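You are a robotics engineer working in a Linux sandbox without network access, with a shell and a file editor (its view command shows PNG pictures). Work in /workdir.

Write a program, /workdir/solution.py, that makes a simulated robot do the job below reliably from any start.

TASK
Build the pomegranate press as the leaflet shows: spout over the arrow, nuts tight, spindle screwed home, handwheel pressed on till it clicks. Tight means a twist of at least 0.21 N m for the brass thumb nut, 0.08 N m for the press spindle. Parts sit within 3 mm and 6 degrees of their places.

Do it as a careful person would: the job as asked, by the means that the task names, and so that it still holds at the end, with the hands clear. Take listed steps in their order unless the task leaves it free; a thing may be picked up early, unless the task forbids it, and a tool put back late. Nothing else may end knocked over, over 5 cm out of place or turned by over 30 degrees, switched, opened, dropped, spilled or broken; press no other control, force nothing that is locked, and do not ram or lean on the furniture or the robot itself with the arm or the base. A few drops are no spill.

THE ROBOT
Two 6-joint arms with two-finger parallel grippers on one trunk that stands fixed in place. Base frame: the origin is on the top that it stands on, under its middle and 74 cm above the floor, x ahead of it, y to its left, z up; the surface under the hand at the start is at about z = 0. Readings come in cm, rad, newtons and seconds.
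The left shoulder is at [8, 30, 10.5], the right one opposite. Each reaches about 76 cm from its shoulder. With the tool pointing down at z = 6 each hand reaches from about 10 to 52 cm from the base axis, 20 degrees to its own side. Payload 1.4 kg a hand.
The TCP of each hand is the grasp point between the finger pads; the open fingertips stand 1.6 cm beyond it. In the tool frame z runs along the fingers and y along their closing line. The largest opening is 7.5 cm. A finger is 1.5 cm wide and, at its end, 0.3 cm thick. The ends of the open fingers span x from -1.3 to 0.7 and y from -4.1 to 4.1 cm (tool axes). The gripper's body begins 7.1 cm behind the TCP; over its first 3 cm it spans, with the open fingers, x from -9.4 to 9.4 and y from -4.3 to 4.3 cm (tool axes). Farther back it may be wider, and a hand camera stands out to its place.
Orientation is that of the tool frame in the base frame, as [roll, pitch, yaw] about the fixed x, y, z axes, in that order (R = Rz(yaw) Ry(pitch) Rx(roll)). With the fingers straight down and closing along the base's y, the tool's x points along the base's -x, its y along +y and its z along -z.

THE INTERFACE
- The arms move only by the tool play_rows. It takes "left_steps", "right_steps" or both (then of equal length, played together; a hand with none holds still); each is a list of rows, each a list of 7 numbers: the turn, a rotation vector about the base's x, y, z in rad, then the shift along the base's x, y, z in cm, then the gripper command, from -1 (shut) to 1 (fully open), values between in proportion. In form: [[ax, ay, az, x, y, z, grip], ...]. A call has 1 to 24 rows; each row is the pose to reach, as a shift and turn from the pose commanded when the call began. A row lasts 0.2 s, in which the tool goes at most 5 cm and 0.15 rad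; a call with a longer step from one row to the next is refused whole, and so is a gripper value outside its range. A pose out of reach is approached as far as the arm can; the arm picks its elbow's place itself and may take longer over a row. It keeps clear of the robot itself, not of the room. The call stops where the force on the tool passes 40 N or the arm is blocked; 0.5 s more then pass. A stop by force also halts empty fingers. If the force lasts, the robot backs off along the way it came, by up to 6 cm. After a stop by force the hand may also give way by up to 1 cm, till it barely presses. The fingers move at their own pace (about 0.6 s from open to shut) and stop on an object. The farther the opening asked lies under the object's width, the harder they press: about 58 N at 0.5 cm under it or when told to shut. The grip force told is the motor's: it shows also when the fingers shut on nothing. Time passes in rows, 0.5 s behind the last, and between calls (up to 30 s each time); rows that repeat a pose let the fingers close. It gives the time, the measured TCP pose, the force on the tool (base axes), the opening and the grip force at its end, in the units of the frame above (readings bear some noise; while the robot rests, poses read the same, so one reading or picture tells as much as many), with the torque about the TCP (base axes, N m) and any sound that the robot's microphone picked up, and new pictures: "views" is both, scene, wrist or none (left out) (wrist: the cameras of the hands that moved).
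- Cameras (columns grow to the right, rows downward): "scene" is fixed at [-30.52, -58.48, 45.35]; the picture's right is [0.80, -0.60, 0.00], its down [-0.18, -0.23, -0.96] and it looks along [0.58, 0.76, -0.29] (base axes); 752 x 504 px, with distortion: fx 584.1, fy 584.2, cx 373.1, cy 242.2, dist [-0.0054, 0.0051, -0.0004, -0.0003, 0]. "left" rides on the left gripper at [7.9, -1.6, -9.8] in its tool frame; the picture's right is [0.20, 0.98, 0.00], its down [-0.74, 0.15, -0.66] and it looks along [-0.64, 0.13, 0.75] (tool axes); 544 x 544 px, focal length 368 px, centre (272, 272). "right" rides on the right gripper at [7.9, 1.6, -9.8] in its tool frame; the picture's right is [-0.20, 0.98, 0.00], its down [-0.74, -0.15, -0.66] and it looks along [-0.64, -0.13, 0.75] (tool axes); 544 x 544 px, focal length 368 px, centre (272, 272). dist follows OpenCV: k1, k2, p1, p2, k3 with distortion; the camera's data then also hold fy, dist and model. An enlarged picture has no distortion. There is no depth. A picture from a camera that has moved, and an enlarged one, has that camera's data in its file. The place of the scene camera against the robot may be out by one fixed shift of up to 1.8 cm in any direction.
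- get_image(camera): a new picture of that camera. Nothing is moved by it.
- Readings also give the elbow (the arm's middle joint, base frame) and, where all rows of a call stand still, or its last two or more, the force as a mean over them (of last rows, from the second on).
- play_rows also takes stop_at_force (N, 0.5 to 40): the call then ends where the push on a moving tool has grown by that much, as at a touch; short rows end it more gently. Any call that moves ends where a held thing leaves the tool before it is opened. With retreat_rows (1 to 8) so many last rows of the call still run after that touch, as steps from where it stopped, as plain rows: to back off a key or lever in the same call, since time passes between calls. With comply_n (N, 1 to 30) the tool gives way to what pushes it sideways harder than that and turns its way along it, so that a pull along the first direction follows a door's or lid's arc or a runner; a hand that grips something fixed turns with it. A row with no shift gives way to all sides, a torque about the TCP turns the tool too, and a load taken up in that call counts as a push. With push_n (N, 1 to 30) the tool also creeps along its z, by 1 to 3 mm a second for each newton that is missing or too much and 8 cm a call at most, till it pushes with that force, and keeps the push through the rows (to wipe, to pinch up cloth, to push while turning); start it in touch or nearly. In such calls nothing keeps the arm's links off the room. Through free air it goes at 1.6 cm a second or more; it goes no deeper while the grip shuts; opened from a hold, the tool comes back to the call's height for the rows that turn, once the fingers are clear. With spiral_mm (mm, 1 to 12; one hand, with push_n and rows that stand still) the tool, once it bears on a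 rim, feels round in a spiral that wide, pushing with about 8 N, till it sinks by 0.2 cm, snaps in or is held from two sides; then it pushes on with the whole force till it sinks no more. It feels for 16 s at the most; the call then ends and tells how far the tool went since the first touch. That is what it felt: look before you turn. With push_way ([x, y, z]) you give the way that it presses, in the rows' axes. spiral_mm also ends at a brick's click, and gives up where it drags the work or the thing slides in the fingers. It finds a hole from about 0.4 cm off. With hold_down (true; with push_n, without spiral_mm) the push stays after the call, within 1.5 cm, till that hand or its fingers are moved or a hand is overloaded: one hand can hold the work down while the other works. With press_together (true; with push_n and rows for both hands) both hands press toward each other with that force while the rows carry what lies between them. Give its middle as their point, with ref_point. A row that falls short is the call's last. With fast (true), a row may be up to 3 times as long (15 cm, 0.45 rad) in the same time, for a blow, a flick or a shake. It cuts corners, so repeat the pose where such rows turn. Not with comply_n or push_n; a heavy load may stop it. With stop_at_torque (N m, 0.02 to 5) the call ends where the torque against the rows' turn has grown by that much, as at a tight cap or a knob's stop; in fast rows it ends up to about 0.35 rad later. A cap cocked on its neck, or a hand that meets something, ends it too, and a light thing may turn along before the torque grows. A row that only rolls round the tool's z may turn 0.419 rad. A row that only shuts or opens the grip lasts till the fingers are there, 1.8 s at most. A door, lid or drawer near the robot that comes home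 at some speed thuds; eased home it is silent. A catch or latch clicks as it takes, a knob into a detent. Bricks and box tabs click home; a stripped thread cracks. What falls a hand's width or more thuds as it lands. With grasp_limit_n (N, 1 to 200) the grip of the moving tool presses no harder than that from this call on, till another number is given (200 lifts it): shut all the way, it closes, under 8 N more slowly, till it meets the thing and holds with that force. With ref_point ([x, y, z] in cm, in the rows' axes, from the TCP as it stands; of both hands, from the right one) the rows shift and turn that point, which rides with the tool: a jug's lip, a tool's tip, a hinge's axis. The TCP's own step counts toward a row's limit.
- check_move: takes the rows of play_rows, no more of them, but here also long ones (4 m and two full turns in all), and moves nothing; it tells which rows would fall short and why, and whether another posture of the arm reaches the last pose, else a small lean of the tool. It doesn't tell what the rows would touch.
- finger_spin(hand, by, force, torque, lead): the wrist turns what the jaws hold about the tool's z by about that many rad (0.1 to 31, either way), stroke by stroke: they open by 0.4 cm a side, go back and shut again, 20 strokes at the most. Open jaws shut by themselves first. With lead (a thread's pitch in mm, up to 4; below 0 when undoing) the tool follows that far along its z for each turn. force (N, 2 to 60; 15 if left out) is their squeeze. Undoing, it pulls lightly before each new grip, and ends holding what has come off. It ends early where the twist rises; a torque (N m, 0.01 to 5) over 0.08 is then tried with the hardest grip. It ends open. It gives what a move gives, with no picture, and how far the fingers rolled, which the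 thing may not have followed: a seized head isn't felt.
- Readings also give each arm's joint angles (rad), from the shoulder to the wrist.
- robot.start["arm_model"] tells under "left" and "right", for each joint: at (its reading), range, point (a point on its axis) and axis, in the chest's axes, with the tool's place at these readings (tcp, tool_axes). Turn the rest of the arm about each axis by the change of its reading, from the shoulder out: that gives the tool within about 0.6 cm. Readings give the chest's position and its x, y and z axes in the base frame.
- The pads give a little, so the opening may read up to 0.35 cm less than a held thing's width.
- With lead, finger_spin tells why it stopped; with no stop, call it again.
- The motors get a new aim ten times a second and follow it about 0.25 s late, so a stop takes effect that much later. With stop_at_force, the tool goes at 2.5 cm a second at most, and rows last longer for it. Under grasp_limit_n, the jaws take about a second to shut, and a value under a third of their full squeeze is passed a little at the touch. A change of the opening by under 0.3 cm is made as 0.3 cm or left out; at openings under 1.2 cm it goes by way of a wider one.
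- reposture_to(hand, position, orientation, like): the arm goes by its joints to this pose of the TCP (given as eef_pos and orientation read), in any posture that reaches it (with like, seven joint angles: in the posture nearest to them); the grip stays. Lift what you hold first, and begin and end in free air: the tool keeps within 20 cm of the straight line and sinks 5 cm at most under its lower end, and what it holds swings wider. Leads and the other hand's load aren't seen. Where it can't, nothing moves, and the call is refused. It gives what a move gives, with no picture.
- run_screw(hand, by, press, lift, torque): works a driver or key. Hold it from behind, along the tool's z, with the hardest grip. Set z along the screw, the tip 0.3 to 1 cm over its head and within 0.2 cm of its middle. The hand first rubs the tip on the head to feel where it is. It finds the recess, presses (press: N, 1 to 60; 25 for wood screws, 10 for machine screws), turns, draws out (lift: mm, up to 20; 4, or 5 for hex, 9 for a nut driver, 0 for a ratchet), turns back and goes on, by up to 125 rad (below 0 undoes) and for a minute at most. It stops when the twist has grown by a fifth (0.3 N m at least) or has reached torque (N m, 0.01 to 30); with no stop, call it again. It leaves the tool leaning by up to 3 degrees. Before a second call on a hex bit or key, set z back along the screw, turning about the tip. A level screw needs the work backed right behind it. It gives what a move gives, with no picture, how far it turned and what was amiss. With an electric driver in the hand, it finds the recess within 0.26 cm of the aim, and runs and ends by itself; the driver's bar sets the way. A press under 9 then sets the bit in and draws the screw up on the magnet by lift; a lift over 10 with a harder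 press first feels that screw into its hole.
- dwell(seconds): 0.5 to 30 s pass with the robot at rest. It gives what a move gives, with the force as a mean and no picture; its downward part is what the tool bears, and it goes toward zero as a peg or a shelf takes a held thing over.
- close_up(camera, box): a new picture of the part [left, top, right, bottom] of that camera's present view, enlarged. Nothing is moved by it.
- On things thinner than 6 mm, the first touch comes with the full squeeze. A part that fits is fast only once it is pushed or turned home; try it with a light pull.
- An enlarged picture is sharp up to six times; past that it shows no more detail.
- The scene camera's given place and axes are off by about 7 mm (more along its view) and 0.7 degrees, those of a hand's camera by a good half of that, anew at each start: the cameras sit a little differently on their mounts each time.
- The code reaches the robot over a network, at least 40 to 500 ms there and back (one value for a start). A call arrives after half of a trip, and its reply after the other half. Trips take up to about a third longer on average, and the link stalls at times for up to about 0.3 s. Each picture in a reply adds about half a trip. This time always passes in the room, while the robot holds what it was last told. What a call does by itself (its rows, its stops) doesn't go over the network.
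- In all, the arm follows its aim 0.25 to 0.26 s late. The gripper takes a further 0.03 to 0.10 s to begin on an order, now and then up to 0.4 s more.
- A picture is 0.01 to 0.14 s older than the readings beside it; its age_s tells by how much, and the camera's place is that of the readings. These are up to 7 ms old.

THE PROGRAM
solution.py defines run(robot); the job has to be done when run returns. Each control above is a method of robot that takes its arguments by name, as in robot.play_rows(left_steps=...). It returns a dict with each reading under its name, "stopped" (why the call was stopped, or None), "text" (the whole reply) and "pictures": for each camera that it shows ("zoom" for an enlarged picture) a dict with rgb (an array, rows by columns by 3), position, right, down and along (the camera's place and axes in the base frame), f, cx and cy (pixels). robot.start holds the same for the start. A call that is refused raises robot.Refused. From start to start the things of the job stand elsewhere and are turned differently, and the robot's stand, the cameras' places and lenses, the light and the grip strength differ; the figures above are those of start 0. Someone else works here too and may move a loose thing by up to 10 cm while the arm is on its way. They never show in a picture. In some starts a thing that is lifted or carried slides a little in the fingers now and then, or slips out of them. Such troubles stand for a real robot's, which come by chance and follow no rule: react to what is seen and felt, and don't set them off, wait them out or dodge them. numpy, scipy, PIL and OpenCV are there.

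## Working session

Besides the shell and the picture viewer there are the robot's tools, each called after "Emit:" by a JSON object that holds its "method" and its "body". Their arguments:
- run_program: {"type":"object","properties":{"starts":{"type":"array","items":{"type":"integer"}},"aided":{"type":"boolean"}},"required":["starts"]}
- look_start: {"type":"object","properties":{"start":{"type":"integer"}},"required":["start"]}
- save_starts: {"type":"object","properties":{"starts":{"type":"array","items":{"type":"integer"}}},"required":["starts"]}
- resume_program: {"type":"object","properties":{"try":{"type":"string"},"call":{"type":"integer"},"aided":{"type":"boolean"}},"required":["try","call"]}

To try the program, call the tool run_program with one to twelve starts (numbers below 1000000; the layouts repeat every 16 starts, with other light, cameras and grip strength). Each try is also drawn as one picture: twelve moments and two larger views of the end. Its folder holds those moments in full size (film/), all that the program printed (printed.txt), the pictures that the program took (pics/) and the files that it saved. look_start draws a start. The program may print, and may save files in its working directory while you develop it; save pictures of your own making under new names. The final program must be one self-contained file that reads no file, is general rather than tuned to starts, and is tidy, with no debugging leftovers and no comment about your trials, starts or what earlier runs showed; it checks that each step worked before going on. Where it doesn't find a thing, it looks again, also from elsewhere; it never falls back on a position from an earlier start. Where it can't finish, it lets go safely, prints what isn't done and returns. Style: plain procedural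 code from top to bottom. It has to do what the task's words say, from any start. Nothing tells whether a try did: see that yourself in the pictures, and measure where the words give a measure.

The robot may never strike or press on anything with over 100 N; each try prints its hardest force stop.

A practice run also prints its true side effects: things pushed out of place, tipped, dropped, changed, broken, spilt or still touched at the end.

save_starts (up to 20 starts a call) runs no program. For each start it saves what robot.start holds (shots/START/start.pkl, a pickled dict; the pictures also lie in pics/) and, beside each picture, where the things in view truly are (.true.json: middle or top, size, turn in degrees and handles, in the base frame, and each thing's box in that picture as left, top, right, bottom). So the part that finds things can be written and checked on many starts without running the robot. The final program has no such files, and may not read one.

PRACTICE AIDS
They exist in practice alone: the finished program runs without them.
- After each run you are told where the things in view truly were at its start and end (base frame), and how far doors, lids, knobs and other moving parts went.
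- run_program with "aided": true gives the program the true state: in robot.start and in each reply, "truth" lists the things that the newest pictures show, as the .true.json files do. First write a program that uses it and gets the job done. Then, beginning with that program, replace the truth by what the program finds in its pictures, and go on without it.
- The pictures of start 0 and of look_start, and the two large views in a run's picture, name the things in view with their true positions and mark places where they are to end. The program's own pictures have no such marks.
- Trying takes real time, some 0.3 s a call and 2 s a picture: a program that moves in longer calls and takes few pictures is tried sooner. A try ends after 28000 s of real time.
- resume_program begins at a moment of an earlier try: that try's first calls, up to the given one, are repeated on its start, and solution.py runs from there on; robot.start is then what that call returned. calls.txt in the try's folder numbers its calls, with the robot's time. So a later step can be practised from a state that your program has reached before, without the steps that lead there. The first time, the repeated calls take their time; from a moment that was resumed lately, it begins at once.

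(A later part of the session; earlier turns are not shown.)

```bash
cd /workdir && cat src/4_vision.py
```

```text
# ---------------------------------------------------------------- edges in pictures

def project(shot, points):
    """Pixels of points that are given in the camera's frame."""
    return points[..., :2] * (shot["f"] / points[..., 2:].clip(1)) + shot["centre"]


def edge_geometry(shot, view, edges):
    """Pixels and normals of edge samples, and how the pixels move with a twist of the model."""
    points = carry(view, edges[:, :3])
    depth = points[:, 2:].clip(1)
    rates = (view[:2, :3] - (points[:, :2] / depth)[:, :, None] * view[2, :3]) * (shot["f"] / depth)[:, :, None]
    normals = unit(np.einsum("nij,nj->ni", rates, edges[:, 3:6]))[:, ::-1] * [1, -1]
    return project(shot, points), normals, np.concatenate([np.cross(edges[:, None, :3], rates), rates], 2)


def edge_maps(shot, blur):
    """For twelve directions, how surely an edge runs near each pixel; a low middle value where nothing is seen."""
    maps = shot["maps"]
    if not maps:
        level = cv2.blur(shot["image"][..., :1], (7, 7))[..., None] + 25
        across, down = (cv2.Sobel(shot["image"], -1, *order, scale=0.125) / level for order in ((1, 0), (0, 1)))
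        xx, yy, xy = (across * across).sum(2), (down * down).sum(2), (across * down).sum(2)
        power = np.array([(xx - yy) * float(np.cos(angle)) + xy * float(2 * np.sin(angle)) - (xx + yy) / 2
                          for angle in np.arange(12) * np.pi / 6]).clip(0)
        maps["raw"] = power / (power + 0.025 ** 2) * shot["open"]
    if blur not in maps:
        kernel = cv2.getStructuringElement(cv2.MORPH_ELLIPSE, (blur | 1, blur | 1))
        maps[blur] = np.array([np.where(shot["open"], cv2.GaussianBlur(cv2.dilate(one, kernel), (0, 0), blur / 2), 0.3)
                               for one in maps["raw"]])
    return maps[blur]


def edge_score(shot, pixels, normals, weights, blur):
    """How well each set of pixels lies on edges with these normals."""
    maps = edge_maps(shot, blur)
    bins = np.rint(np.arctan2(normals[:, 1], normals[:, 0]) * 12 / np.pi).astype(np.int32) % 12
    pixels = (pixels + 0.5).astype(np.int32).clip(0, len(maps[0]) - 1)
    return maps.ravel()[(bins * len(maps[0]) + pixels[..., 1]) * len(maps[0]) + pixels[..., 0]] @ (weights / weights.sum())


def nearest_edges(shot, pixels, normals, reach):
    """How far along each normal the nearest clear edge lies, and its contrast."""
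    ways = np.arange(-reach - 1, reach + 1.01, 0.5)
    line = pixels[:, None] + ways[:, None] * normals[:, None]
    colours = sum(cv2.remap(shot["image"], (line + aside * normals[:, None, ::-1] * [1, -1]).astype(np.float32), None,
                            cv2.INTER_LINEAR, borderMode=cv2.BORDER_REPLICATE) for aside in (-1.5, 0, 1.5)) / 3
    slope = norm(colours[:, 2:] - colours[:, :-2], axis=2) / (colours[..., 0].mean(1, keepdims=True) + 25)
    before, middle, after = slope[:, :-2], slope[:, 1:-1], slope[:, 2:]
    peaks = middle * ((middle >= before) & (middle > after))
    best = np.arange(len(pixels)), np.argmax(np.sqrt(peaks) * np.exp(-0.5 * np.square(ways[2:-2] / (0.6 * reach))), 1)
    bend = np.minimum(before[best] - 2 * middle[best] + after[best], -1e-6)
    return ways[2:-2][best[1]] + 0.25 * ((before[best] - after[best]) / bend).clip(-1, 1), peaks[best]


def search_pose(shot, view, edges, root):
    """Tries many twists of a model (root times unit normal numbers) and narrows down on the best one."""
    edges = edges[np.linspace(0, len(edges) - 1, min(len(edges), 160)).astype(int)]
    pixels, normals, motion = edge_geometry(shot, view, edges)
    _, sizes, ways = np.linalg.svd((motion @ root).reshape(-1, 6) / np.sqrt(len(edges)), full_matrices=False)
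    if sizes[0] < 1.0:
        return np.zeros(6)
    sizes, ways, random = sizes[sizes > 0.25], ways[sizes > 0.25], WORLD["random"]
    motion = (motion @ root @ ways.T).reshape(-1, len(sizes)).astype(np.float32)
    tries = random.normal(0, 1.2, (int(np.clip(100 * sizes[0] * sizes[:3].mean(), 500, 5000)), len(sizes)))
    for blur in [blur for blur in (8, 8, 4, 4, 2, 2, 1, 1) if blur <= max(2, 1.5 * sizes[0])]:
        moved = pixels.astype(np.float32) + (tries.astype(np.float32) @ motion.T).reshape(len(tries), -1, 2)
        scores = edge_score(shot, moved, normals, edges[:, 6], blur) - 0.005 * np.square(tries).sum(1)
        best = tries[np.argsort(-scores)[:max(12, len(tries) // 40)]]
        tries = np.vstack([best, best.repeat(20, 0) + random.normal(0, np.minimum(0.6 * blur / sizes, 0.7), (20 * len(best), len(sizes)))])
    return tries[0] @ ways


def match(shot, view, cov, edges_from):
    """Fits a model's edges to a picture.

    view carries the model into the camera's frame and cov is the covariance of
    that pose.  Gives the twist found, the edges' information on it, the share
    of the edges that were there, and their number; None if too little is in view.
    """
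    edges = edges_from(view)
    if edges[:, 6].sum() < 10:
        return None
    values, vectors = np.linalg.eigh(cov)
    root = vectors * np.sqrt(values.clip(0))
    guess = search_pose(shot, view, edges, root)
    for stage, reach in enumerate((3.5, 3, 2, 2, 2)):
        moved = view @ twist(root @ guess)
        edges = edges_from(moved) if stage == 0 and guess.any() else edges
        if edges[:, 6].sum() < 10:
            return None
        pixels, normals, motion = edge_geometry(shot, moved, edges)
        offsets, contrast = nearest_edges(shot, pixels, normals, reach)
        rates = np.einsum("ni,nij->nj", normals, motion)
        weights = edges[:, 6] * np.square((contrast / 0.06).clip(0, 1) / (1 + np.square(offsets / (0.35 * reach)))) / 0.6 ** 2
        information = rates.T * weights @ rates
        pull = rates.T @ (weights * offsets) + information @ root @ guess
        guess = np.linalg.solve(np.eye(6) + root.T @ information @ root, root.T @ pull)
    there = (contrast / 0.035).clip(0, 1) ** 2 * (np.abs(offsets) < 1.0)
    return dict(twist=root @ guess, information=information, pull=pull, surprise=norm(guess), pixels=pixels,
                share=there @ edges[:, 6] / edges[:, 6].sum(), count=edges[:, 6].sum(), there=there)


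# ---------------------------------------------------------------- the filter

def camera_of(shot):
    return tool_at(shot["side"], shot["joints"]) @ ARMS[shot["side"]]["mount"]


def fade_wobble(side, kept):
    """Keeps only a share of what is known of a hand's wobble."""
    arm, own = ARMS[side], slice(ARMS[side]["first"] + 6, ARMS[side]["first"] + 12)
    arm["wobble"] = arm["wobble"] * kept
    WORLD["cov"][own] *= kept
    WORLD["cov"][:, own] *= kept
    WORLD["cov"][own, own] += np.diag((1 - kept ** 2) * WOBBLE ** 2)


def take_shot(side):
    """Takes a picture with a hand's camera.  The hand's wobble fades with the way gone since the last one."""
    arm, picture = ARMS[side], WORLD["robot"].get_image(camera=side)["pictures"][side]
    place = shift(*(picture["position"] - arm["origin"]))
    place[:3, :3] = Rotation.from_matrix(np.transpose([picture[key] for key in ("right", "down", "along")])).as_matrix()
    joints = inverse(side, place @ inv(MOUNT[side]))
    arm["joints"] = joints if joint_room(joints) > -0.5 else arm["joints"]
    fade_wobble(side, np.exp(-(norm(arm["joints"] - arm["seen_at"]) / 0.8) ** 1.5 - 0.04))
    arm["seen_at"] = arm["joints"]
    colours = cv2.GaussianBlur(picture["rgb"].astype(np.float32), (0, 0), 0.7)
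    shot = dict(side=side, joints=arm["joints"], opening=arm["opening"], f=picture["f"], maps={}, colours=colours,
                centre=np.array([picture["cx"], picture["cy"]]) - 0.5, open=np.ones(colours.shape[:2], bool),
                image=cv2.transform(colours, np.array([[1 / 3, 1 / 3, 1 / 3], [2, -2, 0], [0, 1.5, -1.5]])))
    if arm["opening"] > 7.4 and not arm["load"] and arm.setdefault("finger_fits", 0) < 6:
        fit_fingers(shot)
    grid = np.stack(np.meshgrid(*[np.arange(1.5, len(colours), 4)] * 2), -1).reshape(-1, 2)
    rays = carry(arm["mount"], np.c_[(grid - shot["centre"]) / shot["f"], np.ones(len(grid))] * 30)
    covered = hidden_by_hand(arm["opening"], arm["mount"][:3, 3], rays).reshape(len(colours) // 4, -1).repeat(4, 0).repeat(4, 1)
    shot.update(open=np.pad(~covered[2:-2, 2:-2], 2), maps={}, grey=np.log(np.median(colours[covered], 0) + 5))
    for thing in THINGS:
        if not thing["hand"] and not thing["fixed"] and thing["kind"] != "base":
            loosen(thing, spread_of(thing["pose"], 0, 0.1, 0.01, 0))
    return shot


def hand_rates(side, joints):
    """The tool's twist in its own frame for each of the filter's unknowns."""
    arm, rates = ARMS[side], np.zeros((6, len(WORLD["cov"])))
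    rates[:, arm["first"]:arm["first"] + 12] = np.c_[tool_jacobian(side, joints + arm["offsets"]), np.eye(6)]
    return rates


def view_rates(shot, thing):
    """A thing's twist against the camera for each of the filter's unknowns."""
    side, pose = shot["side"], pose_of(thing)
    rates = own_rates(thing["first"]) - adjoint(inv(pose) @ camera_of(shot)) @ own_rates(ARMS[side]["first"] + 12)
    rates -= adjoint(inv(pose) @ tool_at(side, shot["joints"])) @ hand_rates(side, shot["joints"])
    if thing["hand"]:
        rates += adjoint(inv(thing["pose"])) @ hand_rates(thing["hand"], ARMS[thing["hand"]]["joints"])
    return rates


def update(rates, information, pull, blur=0.015):
    """Takes a measurement of a twist into the filter; blur (cm) stands for what the models miss."""
    damping = inv(np.eye(6) + information @ np.diag(np.repeat([blur / 10, blur], 3) ** 2))
    information, pull, cov = damping @ information, damping @ pull, WORLD["cov"]
    gain = cov @ rates.T @ inv(np.eye(6) + information @ rates @ cov @ rates.T)
    change, cov = gain @ pull, cov - gain @ information @ rates @ cov
    WORLD["cov"] = (cov + cov.T) / 2
    for arm in ARMS.values():
        offsets, wobble, mount = change[arm["first"]:arm["first"] + 18].reshape(3, 6)
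        arm.update(offsets=arm["offsets"] + offsets, wobble=arm["wobble"] + wobble, mount=arm["mount"] @ twist(mount))
    for thing in THINGS:
        thing["pose"] = thing["pose"] @ twist(change[thing["first"]:thing["first"] + 6])


def fit_fingers(shot):
    """Finds the camera's place on the hand from the outline of the open fingers."""
    arm, edges = ARMS[shot["side"]], finger_edges()
    rates = -adjoint(arm["mount"]) @ own_rates(arm["first"] + 12)
    fit = match(shot, inv(arm["mount"]), rates @ WORLD["cov"] @ rates.T, lambda view: edges)
    note("fingers", shot["side"], fit["share"], fit["surprise"])  #DBG
    if fit["share"] > 0.7:
        update(rates, fit["information"], fit["pull"])
        arm["finger_fits"] += 1


def seen_by(shot, points, skip=None):
    """Which points (camera frame) lie in the picture with no finger and no known thing before them."""
    camera, pixels = camera_of(shot), project(shot, points)
    seen = (pixels > 4).all(1) & (pixels < len(shot["image"]) - 5).all(1) & (points[:, 2] > 3)
    mount = ARMS[shot["side"]]["mount"]
    seen[seen] = ~hidden_by_hand(shot["opening"], mount[:3, 3], carry(mount, points[seen]))
    for other in THINGS:
        if other is not skip and not other["lost"] and seen.any():
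            frame, kind = inv(pose_of(other)) @ camera, KINDS[other["kind"]]
            middle = carry(inv(frame), kind["middle"][None])[0]
            if kind["radius"] > 20 or norm(np.cross(unit(points[seen]), middle), axis=1).min() < kind["radius"] + 0.2:
                seen[seen] = ~hidden_by(kind["solids"], frame[:3, 3], carry(frame, points[seen]), 0.08)
    return seen


def edges_in_view(shot, kind, view, skip=None):
    middle = carry(view, KINDS[kind]["middle"][None])[0]
    if np.abs(middle[:2]).max() > 0.75 * middle[2] + 1.3 * KINDS[kind]["radius"]:
        return np.zeros((0, 7))
    step = min(5.5 * norm(middle) / shot["f"], KINDS[kind]["radius"] / 7)
    edges = model_edges(KINDS[kind]["solids"], inv(view)[:3, 3], step)
    return edges[seen_by(shot, carry(view, edges[:, :3]), skip)]


def tints(shot, points):
    """The colours at points (camera frame), judged against the grey of the gripper."""
    columns, rows = np.moveaxis(np.rint(project(shot, points)).astype(int).clip(0, len(shot["colours"]) - 1), -1, 0)
    red, green, blue = np.moveaxis(np.log(shot["colours"][rows, columns] + 5) - shot["grey"], -1, 0)
    return np.stack([red - green, green - blue, green], -1), shot["open"][rows, columns]


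def has_colour(kind, colours):
    low, high = np.transpose(KINDS[kind]["colour"])
    return ((colours > low) & (colours < high)).all(-1)


def colour_fits(shot, kind, view, skip=None):
    """Whether a model's pixels have its colour."""
    points = carry(view, KINDS[kind]["skin"])
    points = points[seen_by(shot, points - 0.7 * unit(points), skip)]
    WORLD["colour"] = np.median(tints(shot, points)[0], 0) if len(points) else None  #DBG
    return len(points) > 0 and has_colour(kind, np.median(tints(shot, points)[0], 0))


def fit_thing(shot, thing, extra=0):
    """Fits one thing and, if it is there, takes it into the filter.  None if it is out of view.

    extra is a covariance by which it may have moved unseen.
    """
    rates, view = view_rates(shot, thing), inv(camera_of(shot)) @ pose_of(thing)
    free = np.array([1, 1, KINDS[thing["kind"]]["folds"] != ROUND, 1, 1, 1])
    cov = rates @ WORLD["cov"] @ rates.T + extra * np.outer(free, free)
    fit = match(shot, view, cov, lambda view: edges_in_view(shot, thing["kind"], view, thing))
    if fit is None:
        return None
    there = fit["share"] > KINDS[thing["kind"]]["share"] + 3 / fit["count"] and fit["surprise"] < 5.5
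    if there and np.trace(cov[3:, 3:]) > 0.5:
        there = colour_fits(shot, thing["kind"], view @ twist(fit["twist"]), thing)
    shot.setdefault("fits", []).append((thing["kind"], there, fit))  #DBG
    if there:
        loosen(thing, extra * np.ones((6, 6)))
        update(rates, fit["information"], fit["pull"])
    if there or fit["count"] > 30:
        thing["misses"] = 0 if there else thing.get("misses", 0) + 1
    return there


def observe(side, focus=None, extra=0):
    """Takes a picture and fits all that it shows, the surest things first.

    The shot tells whether the thing in focus, which may have moved by extra, was there.
    """
    shot = take_shot(side)
    others = [thing for thing in THINGS if thing is not focus and not thing["lost"] and not thing["fixed"]
              and thing["hand"] in (None, side)]
    for thing in sorted(others, key=lambda thing: (thing["kind"] != "base", -KINDS[thing["kind"]]["radius"])):
        fit_thing(shot, thing)
    shot["there"] = focus and fit_thing(shot, focus, extra)
    show(shot)  #DBG
    return shot


# ---------------------------------------------------------------- finding things

def candidates(shot, kind, rest, around, within):
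    """Poses in which a kind of thing, resting in this way, would explain edges of the picture; the best first."""
    camera, model, found = inv(camera_of(shot)), KINDS[kind], [np.zeros((0, 5))]
    folds = model["folds"] if abs(rest[2, 2]) > 0.99 else 1
    cells = np.stack(np.meshgrid(np.arange(-10, 75, 9.0), np.arange(-65, 110, 9.0), 0.0), -1).reshape(-1, 3)
    local = carry(camera, cells + [0, 0, model["middle"][2] / 2])
    cells = cells[(np.abs(local[:, :2]).max(1) < 0.74 * local[:, 2] + 4) & (local[:, 1] < 0.45 * local[:, 2] + 4)
                  & (norm(local, axis=1) < 62) & (norm(cells[:, :2] - around[:2], axis=1) < within + 6)]
    from_above = model_edges(model["solids"], inv(rest) @ [0.01, 0.02, 60, 1] @ np.eye(4, 3), model["radius"] / 6)
    for cell in cells:
        pixel = norm(carry(camera, cell[None])) / shot["f"]
        blur = 8 if model["radius"] / pixel > 45 else 4
        ways = np.arange(-4.5, 4.5, 0.85 * blur * pixel)
        moves = np.stack(np.meshgrid(ways, ways, 0.0), -1).reshape(-1, 3)
        steps = (moves @ camera[:3, :3].T).astype(np.float32)
        turns = 1 if folds == ROUND or kind == "pan" else int(2 * np.pi / folds * model["radius"] / pixel / (1.5 * blur)) + 1
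        yaws, scores = np.arange(turns) * 2 * np.pi / folds / turns, []
        for view in camera @ shift(*cell) @ turn(2, yaws) @ rest:
            edges = model_edges(model["solids"], inv(view)[:3, 3], model["radius"] / 6) if turns == 1 else from_above
            points, normals = carry(view, edges[:, :3]).astype(np.float32), edge_geometry(shot, view, edges)[1]
            scores.append(edge_score(shot, project(shot, points + steps[:, None]), normals, edges[:, 6], blur))
        found.append(np.c_[cell + moves, np.max(scores, 0), yaws[np.argmax(scores, 0)]][np.max(scores, 0) > 0.4])
    found, poses, skin = np.vstack(found), [], model["skin"][::len(model["skin"]) // 30 + 1]
    colours, seen = tints(shot, carry(camera @ shift(*found[:, :3].T) @ turn(2, found[:, 4]) @ rest, skin))
    found[:, 3] += 0.4 * ((has_colour(kind, colours) & seen).sum(1) / (seen.sum(1) + 1)).clip(max=0.6)
    while len(found) and len(poses) < 40:
        x, y, _, _, yaw = found[np.argmax(found[:, 3])]
        poses.append(shift(x, y) @ turn(2, yaw) @ rest)
        found = found[norm(found[:, :2] - [x, y], axis=1) > 1.3]
    return poses


def could_lie(kind, pose):
    """Whether a thing in this pose would rest on something, and not inside the robot or a known thing."""
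    balls = KINDS[kind]["balls"]
    centres = carry(pose, balls[:, :3])[:, None]
    gaps = np.min([gaps_to(solids, at, centres, np.zeros(1)) for solids, at in obstacles()], 0)
    return (gaps - balls[:, 3] < -0.35).mean() < 0.12 and (np.minimum(gaps, centres[:, 0, 2]) - balls[:, 3]).min() < 0.45


def turned_round(shot, kind, pose):
    """Other turns in which a part would look much the same; for the pan, the one in which its spout shows."""
    if kind != "pan":
        angles = np.array([-15, 0, 15] if kind == "floor" else [180]) * DEG
        return shift(*pose[:3, 3]) @ turn(2, angles) @ shift(*-pose[:3, 3]) @ pose
    poses, scores = pose @ turn(2, np.arange(0, 360, 2) * DEG), []
    for view in inv(camera_of(shot)) @ poses:
        edges = model_edges(KINDS[kind]["solids"], inv(view)[:3, 3], 0.3)
        edges = edges[norm(edges[:, :2], axis=1) > 7.2]
        colours = tints(shot, carry(view, np.array([[0, -7.8, 1], [0, -8.4, 1], [0, -9, 1]])))[0]
        scores.append(len(edges) > 10 and edge_score(shot, *edge_geometry(shot, view, edges)[:2], edges[:, 6], 2)
                      + 0.2 * has_colour(kind, colours).mean())
    note("spout", max(scores), np.sort(scores)[-10])  #DBG
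    return [poses[np.argmax(scores)]] if max(scores) > 0.72 else []


def try_pose(shot, thing, pose):
    """Fits a thing near a guessed pose.  Gives the merit of the fit, the pose found and the fit."""
    kind, model = thing["kind"], KINDS[thing["kind"]]
    set_pose(thing, pose, spread_of(pose, 1.5 if abs(pose[2, 2]) < 0.99 else 0, 30, 5, model["perch"]))
    thing["lost"] = True
    rates, view = view_rates(shot, thing), inv(camera_of(shot)) @ pose
    cov = rates @ WORLD["cov"] @ rates.T
    drift = np.vstack([np.cross(np.eye(3), model["middle"]), np.eye(3)])
    sight = np.cross(unit(inv(view)[:3, 3] - model["middle"]), drift).T
    pinned = np.vstack([sight / 0.4, np.r_[pose[2, :3], 0, 0, 0] * model["radius"] / 0.6])
    cov = cov - cov @ pinned.T @ inv(np.eye(4) + pinned @ cov @ pinned.T) @ pinned @ cov
    fit = match(shot, view, cov, lambda view: edges_in_view(shot, kind, view))
    if not fit or not colour_fits(shot, kind, view @ twist(fit["twist"])) or not could_lie(kind, pose @ twist(fit["twist"])):
        return 0, pose, fit
    whole = model_edges(model["solids"], inv(view)[:3, 3], min(5.5 * norm(view[:3, 3]) / shot["f"], model["radius"] / 7))
    merit = fit["share"] - 0.4 * max(0, 0.8 - fit["count"] / whole[:, 6].sum()) - 2 / fit["count"] - 0.003 * fit["surprise"] ** 2
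    CANDS.append((len(LOG), kind, pose @ twist(fit["twist"]), merit, fit["share"], fit["count"], WORLD["colour"]))  #DBG
    return merit, pose, fit


def detect(shot, thing, rests, around=np.zeros(2), within=200):
    """Looks for a lost thing in a picture; tells whether it is found."""
    kind, camera, tried = thing["kind"], inv(camera_of(shot)), [(0, None, None)]
    for rest in rests:
        poses = [pose for pose in candidates(shot, kind, rest, around, within) if colour_fits(shot, kind, camera @ pose)
                 and not any(name == kind and norm(place - middle_of(kind, pose)) < 2.5 for name, place in WORLD["decoys"])]
        tried += [try_pose(shot, thing, pose) for pose in poses[:4]]
    merit, pose, fit = max(tried, key=lambda one: one[0])
    if merit > 0.4 and KINDS[kind]["folds"] in (1, 8):
        tried = [try_pose(shot, thing, other) for other in turned_round(shot, kind, pose @ twist(fit["twist"]))]
        merit, pose, fit = max(tried + [(merit * (kind != "pan"), pose, fit)], key=lambda one: one[0])
    note("detect", kind, merit, pose is not None and pose[:3, 3]) if merit > 0.5 else None  #DBG
    if merit < KINDS[kind]["share"] + 0.13:
        return False
    set_pose(thing, pose, spread_of(pose, 1.5 if abs(pose[2, 2]) < 0.99 else 0, 30, 5, KINDS[kind]["perch"]))
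    update(view_rates(shot, thing), fit["information"], fit["pull"])
    shot.setdefault("fits", []).append((kind, True, fit))  #DBG
    show(shot)  #DBG
    return True
```

```bash
cd /workdir && cat src/5_motion.py src/6_survey.py
```

```text
# ---------------------------------------------------------------- keeping clear

ARM_BALLS = np.array([[0, 0, 0, 5, 4.6], [0, 0, 0, 13, 4.0], [0, 0, 0, 20, 4.0], [1, 0, 0, 0, 5.2], [1, 6, 0, 6, 4.2],
                      [1, 12, 0, 6, 3.4], [1, 18, 0, 6, 3.4], [2, 0, 0, 0, 4.4], [2, 0, 0, -4.5, 4.4]])   # link, centre, radius
ROBOT_BODY = [disc(5.5, 0, 80)] + [disc(5.5, 0, 11, at=shift(6, 30 * sign)) for sign in SIDES.values()]
PARKED = np.array([-0.5, -0.55, 1.5, 1.25, np.pi / 2, 0])       # where an arm waits while the other one works


def arm_balls(side, joints, opening, load=None):
    """Centres and radii of balls that fill the arm, the hand and its load (kind, pose in the hand)."""
    frames, balls = links(side, joints + ARMS[side]["offsets"]), hand_balls(side, round(opening, 1))
    if load:
        lining = KINDS[load[0]]["balls"]
        balls = np.vstack([balls, np.c_[carry(load[1], lining[:, :3]), lining[:, 3]]])
    centres = [carry(frames[int(ball[0])], ball[None, 1:4]) for ball in ARM_BALLS]
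    centres.append(carry(frames[-1] @ twist(ARMS[side]["wobble"]), balls[:, :3]))
    return np.concatenate(centres, -2), np.r_[ARM_BALLS[:, 4], balls[:, 3]]


def load_of(side):
    thing = ARMS[side]["load"]
    return thing and (thing["kind"], thing["pose"])


def gaps_to(solids, pose, centres, radii):
    """The least gap from each set of balls to a model; exact up to 3 cm."""
    gaps = np.full(len(centres), 3.0)
    pieces = [piece for piece in solids if piece["solid"]]
    reach = max([0] + [norm(piece["middle"]) + piece["radius"] for piece in pieces]) + 3 + radii
    rows, balls = np.nonzero(np.square(centres - pose[:3, 3]).sum(-1) < reach ** 2)
    for piece in pieces if len(rows) else ():
        points = carry(inv(pose @ piece["at"]), centres[rows, balls])
        near = (np.abs(points[:, :2]) - piece["half"]).max(1) < 3 + radii[balls]
        np.minimum.at(gaps, rows[near], slab_distance(piece, points[near]) - radii[balls[near]])
    return gaps


def clearance(side, joints, opening, load=None, ignore=()):
    """The least gap from the arm to the table, the things and the robot, for each row of joint readings."""
    centres, radii = arm_balls(side, np.reshape(joints, (-1, 6)), opening, load)
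    hand, big = slice(len(ARM_BALLS), None), radii > 1.3
    gaps = [(centres[..., 2] - radii).min(1)]
    gaps += [(norm(centres[:, hand] - centres[:, k, None], axis=2) - radii[hand]).min(1) - radii[k] for k in range(3)]
    gaps += [gaps_to([piece], np.eye(4), centres[:, hand], radii[hand]) for piece in WORLD["keep_out"]]
    gaps += [gaps_to(solids, pose, centres[:, 1:], radii[1:]) for solids, pose in obstacles(ignore)]
    parked = np.array([frame[:3, 3] for frame in links(other_side(side), PARKED)])
    gaps.append((norm(centres[:, big, None] - parked, axis=3) - radii[big, None]).min((1, 2)) - 15)
    return np.min(gaps, 0).clip(max=3)


def other_side(side):
    return "right" if side == "left" else "left"


def well_clear(side, joints, terminals, care):
    """Which postures are high and clear enough; less is asked near and straight above the terminals (tool pose, gap).

    care is the share of the usual gap that is asked for.
    """
    tools, gap, height = tool_at(side, joints), 2.0, 13.0
    for tool, its_gap in terminals:
        aside = norm(tools[:, :2, 3] - tool[:2, 3], axis=1)
        gap = np.minimum(gap, min(1.5, its_gap - 0.25) + 0.08 * aside + 0.7 * norm((tools - tool)[:, :3, :3], axis=(1, 2)))
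        height = np.minimum(height, tool[2, 3] - 1 + 0.5 * aside)
    return ((tools[:, 2, 3] > height) & (joint_room(inverse(side, forward(side, joints))) > -0.01)
            & (clearance(side, joints, ARMS[side]["opening"], load_of(side)) > np.minimum(gap, care * gap)))


def leg_is_free(side, begin, end, terminals, care):
    rough = arm_balls(side, np.linspace(begin, end, 6), ARMS[side]["opening"], load_of(side))[0]
    path = np.linspace(begin, end, int(norm(np.diff(rough, axis=0), axis=2).max(1).sum() / 1.2) + 3)
    return well_clear(side, path[2::4], terminals, care).all() and well_clear(side, path, terminals, care).all()


def route(side, goal):
    """Joint waypoints from here to the goal, on a random road map; None if there is no way."""
    ends, random = np.array([ARMS[side]["joints"], goal]), WORLD["random"]
    tools = tool_at(side, ends)
    terminals = list(zip(tools, clearance(side, ends, ARMS[side]["opening"], load_of(side))))
    if leg_is_free(side, *ends, terminals, 1):
        return ends
    moves = [(0, 0, z) for z in (2, 4, 7, 11, 15)] + [(way * np.cos(angle), way * np.sin(angle), z) for way, z in (
        (4, 2), (7, 7), (11, 5)) for angle in np.arange(12) * np.pi / 6]
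    exits = joints_for(side, shift(*np.transpose(moves))[:, None] @ tools).reshape(-1, 6)
    for count, care in ((200, 1), (500, 1), (600, 0.85), (600, 0.7), (600, 0.6), (600, 0.5)):
        nodes = ends[0] + random.uniform(-0.3, 1.3, (count, 1)).clip(0, 1) * (ends[1] - ends[0])
        nodes += random.uniform(0.2, 1, (count, 1)) * random.normal([0, -0.25, -0.35, 0, 0, 0], [0.3, 0.25, 0.25, 0.2, 0.25, 0.4], (count, 6))
        nodes[:, 3] = nodes[:, 3].clip(max=JOINT_HIGH[3] - 0.05)
        nodes = np.vstack([nodes, exits])
        nodes = nodes[joint_room(nodes) > 0.03]
        nodes = np.vstack([ends, nodes[well_clear(side, nodes, terminals, care)]])
        cost, checked = norm((nodes[:, None] - nodes) * [1.5, 1.5, 1.2, 0.8, 0.6, 0.4], axis=2) ** 1.15 + 0.25, set()
        for _ in range(count // 2):
            before, chain = dijkstra(cost, indices=0, return_predecessors=True)[1], [1]
            while chain[0] > 0:
                chain.insert(0, before[chain[0]])
            if chain[0] < 0:
                break
            for a, b in zip(chain, chain[1:]):
                if (a, b) not in checked and not leg_is_free(side, nodes[a], nodes[b], terminals, care):
                    near_a, near_b = cost[a] < 0.5, cost[b] < 0.5
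                    near_a[a] = near_b[b] = True
                    cost *= 1 + 0.25 * (np.outer(near_a, near_b) | np.outer(near_b, near_a)) * (cost > 0.5)
                    cost[a, b] = cost[b, a] = 0
                    break
                checked.add((a, b))
            else:
                note("route care", care) if care < 1 else None  #DBG
                return nodes[chain]
    return None


# ---------------------------------------------------------------- moving

def take_readings(reply):
    WORLD["heard"] += str(reply.get("heard", ""))
    for side, arm in ARMS.items():
        joints = inverse(side, read_pose(reply, side))
        arm["joints"] = joints if joint_room(joints) > -0.5 else np.delete(reply[side + "_joint angles"], 2)
        arm["opening"] = max(reply[side + "_gripper_width"], 0.0)
    return reply


def play(side, path, grip=None, **options):
    """Plays joint readings as rows.  The aim leads each joint by its sag and by the slack that its friction leaves."""
    arm, last, aims = ARMS[side], ARMS[side]["joints"], [ARMS[side]["command"]]
    arm["grip"] = arm["grip"] if grip is None else float(np.clip(grip, 0, 7.5))
    for joints in path:
        arm["way"], last = (arm["way"] + (joints - last) / (0.11 * DEG)).clip(-1, 1), joints
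        start, step = aims[-1], untwist(inv(aims[-1]) @ forward(side, joints + arm["lead"][:, 0] + arm["lead"][:, 1] * arm["way"]))
        count = int(max(norm(step[:3]) / 0.148, norm(step[3:]) / 4.8)) + 1
        aims += [start @ twist(step * (k + 1) / count) for k in range(count)]
    for first in range(1, len(aims), 24):
        reply = send_rows(side, aims[first:first + 24], **options)
        if reply["stopped"]:
            break
    return reply


def send_rows(side, aims, **options):
    arm = ARMS[side]
    rows = [[*untwist(aim @ inv(arm["command"]))[:3].tolist(), *(aim - arm["command"])[:3, 3].tolist(),
             arm["grip"] / 3.75 - 1] for aim in aims]
    reply = take_readings(WORLD["robot"].play_rows(**{side + "_steps": rows}, **options))
    reply["stopped"] = reply["stopped"] or "out of reach" in reply["text"]
    reply["stopped"] = reply["stopped"] or "push_n" in options
    arm["command"] = forward(side, arm["joints"]) if reply["stopped"] else aims[-1]
    arm["astray"] = arm["astray"] or bool(reply["stopped"])
    return reply


def set_grip(side, opening, **options):
    """Moves the fingers alone; returns the opening that they end at."""
    ARMS[side]["grip"] = float(np.clip(opening, 0, 7.5))
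    send_rows(side, [ARMS[side]["command"]] * 3, **options)
    return ARMS[side]["opening"]


def resync(side):
    """After a stop the commanded pose is unknown; an absolute move on the spot makes it known again."""
    arm = ARMS[side]
    aim = forward(side, arm["joints"] + arm["lead"][:, 0])
    take_readings(WORLD["robot"].reposture_to(
        hand=side, position=aim[:3, 3].tolist(), orientation=Rotation.from_matrix(aim[:3, :3]).as_euler("xyz").tolist(),
        like=np.insert(arm["joints"], 2, 0).tolist()))
    arm.update(command=aim, astray=False)


def paced(side, path, pace):
    """Rows along a fine joint path, at most pace cm apart, easing in and out."""
    steps = untwist(inv(forward(side, path[:-1])) @ forward(side, path[1:]))
    effort = np.max([norm(steps[:, :3], axis=1) / 0.135, norm(steps[:, 3:], axis=1) / pace,
                     np.abs(np.diff(path, axis=0)).max(1) / 0.17], 0)
    effort = np.r_[0, np.cumsum(effort + 1e-9)]
    count = int(effort[-1]) + 1 + min(3, int(effort[-1] * 1.5))
    speed = np.minimum(np.minimum(np.arange(count) + 1, (np.arange(count)[::-1] + 0.6) * 0.8), 2.0)
    marks = np.cumsum(speed) / speed.sum() * effort[-1]
    return np.transpose([np.interp(marks, effort, joint) for joint in path.T])


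def learn_lead(side, start, goal):
    """Learns each joint's sag and slack from where a move through free air has ended."""
    arm, rates = ARMS[side], np.c_[np.ones(6), ARMS[side]["way"]]
    arm["lead_cov"] += np.diag([0.35 * DEG, 0.08 * DEG]) ** 2 * (min(norm(goal - start), 1) + 0.01)
    shared = np.einsum("jab,jb->ja", arm["lead_cov"], rates)
    gain = shared / ((shared * rates).sum(1, keepdims=True) + (0.12 * DEG) ** 2)
    arm["lead"] = (arm["lead"] + gain * (goal - arm["joints"]).clip(-DEG, DEG)[:, None]).clip([-3 * DEG, 0], [3 * DEG, DEG])
    arm["lead_cov"] -= gain[:, :, None] * shared[:, None]


def straight(side, tool):
    """The joint readings along the straight way to a pose."""
    start = tool_at(side)
    step = untwist(inv(start) @ tool)
    path = joints_for(side, start @ np.array([twist(step * part) for part in np.linspace(0, 1, 13)]))
    if joint_room(path).min() < -0.03:
        raise Trouble("a straight move is out of reach")
    return path


def glide(side, tool, pace=1.2, touch=False, grip=None):
    """Moves the tool straight to a pose; touch says that it may meet something."""
    path = straight(side, tool)
    if play(side, paced(side, path, pace), grip)["stopped"] and not touch:
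        raise Trouble("the arm was stopped on its way")
    if not touch:
        learn_lead(side, path[0], path[-1])


def settle(side, tool, within, pace=1.2, point=(0, 0, 0)):
    """Moves to a pose in free air and corrects till the point (tool frame) is that near."""
    for _ in range(4):
        miss = tool_at(side) - tool
        note("  settle", (miss @ [*point, 1])[:3], norm(miss[:3, :3]) / DEG / 1.41, *ARMS[side]["lead"].T / DEG)  #DBG
        if norm((miss @ [*point, 1])[:3] * [1, 1, 0.6]) < within and norm(miss[:3, :3]) < 1.2 * DEG:
            break
        glide(side, tool, pace)


def travel(side, goal, grip=None):
    """Goes to these joint readings by a free way; the fingers narrow at its start or widen at its end."""
    arm = ARMS[side]
    if goal is not PARKED:
        park(other_side(side))
    if arm["astray"]:
        resync(side)
    if grip is not None and grip < arm["grip"] - 0.3:
        set_grip(side, grip)
    waypoints = route(side, goal)
    if waypoints is None:
        raise Trouble("the arm finds no free way")
    rows = np.vstack([paced(side, np.linspace(a, b, 15), 4.0) for a, b in zip(waypoints, waypoints[1:])])
    if play(side, rows)["stopped"]:
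        raise Trouble("the arm was stopped on its way")
    learn_lead(side, waypoints[0], goal)
    if grip is not None and abs(grip - arm["grip"]) > 0.3:
        set_grip(side, grip)


def park(side):
    if norm(ARMS[side]["joints"] - PARKED) > 0.1:
        travel(side, PARKED)


def pointing(x, y, z, yaw=0.0, pitch=0.0):
    """A tool pose: fingers down, turned by yaw, their tips leaning away from the camera by pitch."""
    return shift(x, y, z) @ turn(2, yaw * DEG) @ turn(1, -pitch * DEG) @ DOWN


def views_of(side, place, distance, slant, avoid):
    """Costs and postures of the best views that show a place above the fingers, from about this far and slant,
    and not from the direction avoid."""
    tilt, around, roll = WORLD["random"].uniform(0, [60 * DEG, 2 * np.pi, 2 * np.pi], (20000, 3)).T
    aside, lower, farther = WORLD["random"].normal(0, 1.2, (3, 20000))
    sights = shift(*place) @ turn(2, around) @ turn(1, tilt) @ shift(z=distance * np.exp(0.16 * farther))
    joints = joints_for(side, sights @ DOWN @ turn(2, roll) @ turn(0, 0.06 * lower - 0.35) @ turn(1, 0.12 * aside) @ inv(MOUNT[side]))
    cost = (aside ** 2 + lower ** 2 + farther ** 2 + np.square((tilt / DEG - slant) / 15)
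            + 8 * np.exp(-np.square(norm(sights[:, :3, 2] - avoid, axis=1) / 0.35))
            + 0.6 * norm(joints - ARMS[side]["joints"], axis=1) + 1.5 * (norm(ARMS[side]["joints"] - PARKED) < 0.1))
    best = np.flatnonzero((joint_room(joints) > 0.05) & (cost < 18))
    best = best[tool_at(side, joints[best])[:, 2, 3] > 7]
    best = best[np.argsort(cost[best])[:700]]
    best = best[clearance(side, joints[best], 7.5, load_of(side)) > 2] if len(best) else best
    return [(cost[index], side, joints[index]) for index in best[:4]]


def look_at(place, distance, slant=0.0, avoid=np.zeros(3)):
    """Brings a hand's camera to where it sees a place well; gives that hand, or None if there is no such view."""
    for _, side, joints in sorted((view for side in SIDES for view in views_of(side, place, distance, slant, avoid)),
                                  key=lambda view: view[0]):
        if route(side, joints) is not None:
            travel(side, joints, None if ARMS[side]["load"] else 7.5)
            return side
    return None


# ---------------------------------------------------------------- the survey

PARTS = ["full rack", "bar", "pan", "floor", "hoop", "full block", "plunger", "wheel", "nut", "nut", "spindle"]


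def rests_of(kind, dropped=False):
    """The ways in which a kind of thing may lie, on the table or on top of other things."""
    rests = KINDS[kind]["rests"] if dropped or kind == "nut" else [KINDS[kind]["rests"][kind == "spindle"]]
    heights = (0, 1.75, 4.0, 4.3, 6.05) if dropped else (0, 1.75) if kind == "nut" else (0,)
    return [shift(z=height) @ rest for height in heights for rest in rests]


def close_looks(thing, distance, slants=(10, 25, 0)):
    """Brings a camera to one view after another of where a thing is thought to be, and yields its hand."""
    place, avoid = middle_of(thing["kind"], thing["pose"]), np.zeros(3)
    place[2] = min(place[2], thing["pose"][2, 3] + 4)
    shape = moved_by(KINDS[thing["kind"]]["solids"], thing["pose"])
    for slant in slants:
        WORLD["keep_out"] += shape
        try:
            side = look_at(place, distance + 1.2 * KINDS[thing["kind"]]["radius"], slant, avoid)
        finally:
            del WORLD["keep_out"][-len(shape):]
        if side:
            avoid = unit((tool_at(side) @ MOUNT[side])[:3, 3] - place)
            yield side


def inspect(thing, rests, within=4.0):
    """Finds a thing afresh from near by, about where it was thought to be; tells whether it is there."""
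    place, before = middle_of(thing["kind"], thing["pose"]), thing["pose"]
    for side in close_looks(thing, 19 + within):
        thing["lost"] = True
        if detect(observe(side), thing, rests, place, within):
            return True
        thing["pose"] = before
    thing["lost"] = True
    return False


def search(things, places, distance, slant=0.0, dropped=False):
    """Looks at one place after another till all the lost things are found; a find counts after a second look."""
    WORLD["decoys"] = []
    for place in places:
        if not any(thing["lost"] for thing in things):
            break
        side = look_at(np.r_[place[:2], 0.0], distance, slant)
        shot = side and observe(side)
        for thing in [thing for thing in things
                      if shot and thing["lost"] and detect(shot, thing, rests_of(thing["kind"], dropped))]:
            place = middle_of(thing["kind"], thing["pose"])
            if not (confirm(thing) if thing["kind"] == "base" else inspect(thing, rests_of(thing["kind"], dropped))):
                thing["lost"] = True
                WORLD["decoys"].append((thing["kind"], place))
    return not any(thing["lost"] for thing in things)


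def missing(kind):
    thing = add_thing(kind, np.eye(4), np.zeros((6, 6)))
    thing["lost"] = True
    return thing


def round_the_base(across, ahead):
    """Places on the table in rows before and behind the base, as one winding way."""
    places = [(x, y, 0) for k, y in enumerate(ahead) for x in across[::1 - 2 * (k % 2)]]
    return [place for place in carry(things_of("base")[0]["pose"], np.array(places, float))
            if min(norm(place[:2] - [6, 30 * sign]) for sign in SIDES.values()) > 10]


def find_base():
    """Finds the base and turns its frame so that -y is its front, where the arrow is."""
    base = missing("base")
    WORLD["keep_out"] = [slab(45, 130, 1, -5, 20, at=shift(50)), slab(10, 130, 1, -5, 30, at=shift(68))]
    if not search([base], [(x, y) for x in (35, 22, 48) for y in (25, 5, 50, -15, -40)], 44):
        raise Trouble("the base of the press is not to be found")
    if base["pose"][0, 1] < 0:
        tie(base, base["pose"] @ turn(2, np.pi), adjoint(turn(2, np.pi)) @ own_rates(base["first"]))
    return base


def survey():
    """Lifts the hands and finds all the parts."""
    for side, sign in SIDES.items():
        take_shot(side)
        glide(side, pointing(36, 29.5 * sign, 29, 0, 32), 3.0)
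        resync(side)
    base = find_base()
    attach(base, "wall", shift(y=42.3), (0, 0, 0, 0))["fixed"] = True
    scenery = [attach(base, "leaflet", shift(y=22.6), (0.5, 0.7, 2, 0.05)), attach(base, "housing", shift(51.6, 12.4), (0, 1, 0.7, 0.1))]
    WORLD["keep_out"] = [slab(45, 130, 1, -5, 10, at=shift(50))] + [
        piece for aside in (-3.5, 3.5) for piece in moved_by(KINDS["leaflet"]["solids"], scenery[0]["pose"] @ shift(aside))]
    parts = [missing(kind) for kind in PARTS]
    search(parts, round_the_base((22, -26), (16,)) + round_the_base((-24, 26), (-10,)), 42)
    for thing in scenery:
        thing["fixed"] = True
    for ahead, slant in (((26, 10, -10), 0), ((32, 18, 2, -14), 20)):
        search(parts, round_the_base((38, 24, 8, -10, -24, -38), ahead), 32, slant, slant > 0)
    for holder, part, places, spreads in (("rack", "stave", RACK_PLACES, (1, 1, 0.06, 0.03)),
                                          ("block", "washer", BLOCK_PLACES, (0.5, 0, 0.1, 0.03))):
        for thing in things_of("full " + holder):
            thing["kind"] = holder
            for place in places:
                attach(thing, part, place, spreads)
    WORLD["keep_out"] = []
    listing(); dump("survey")  #DBG
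    return base
```

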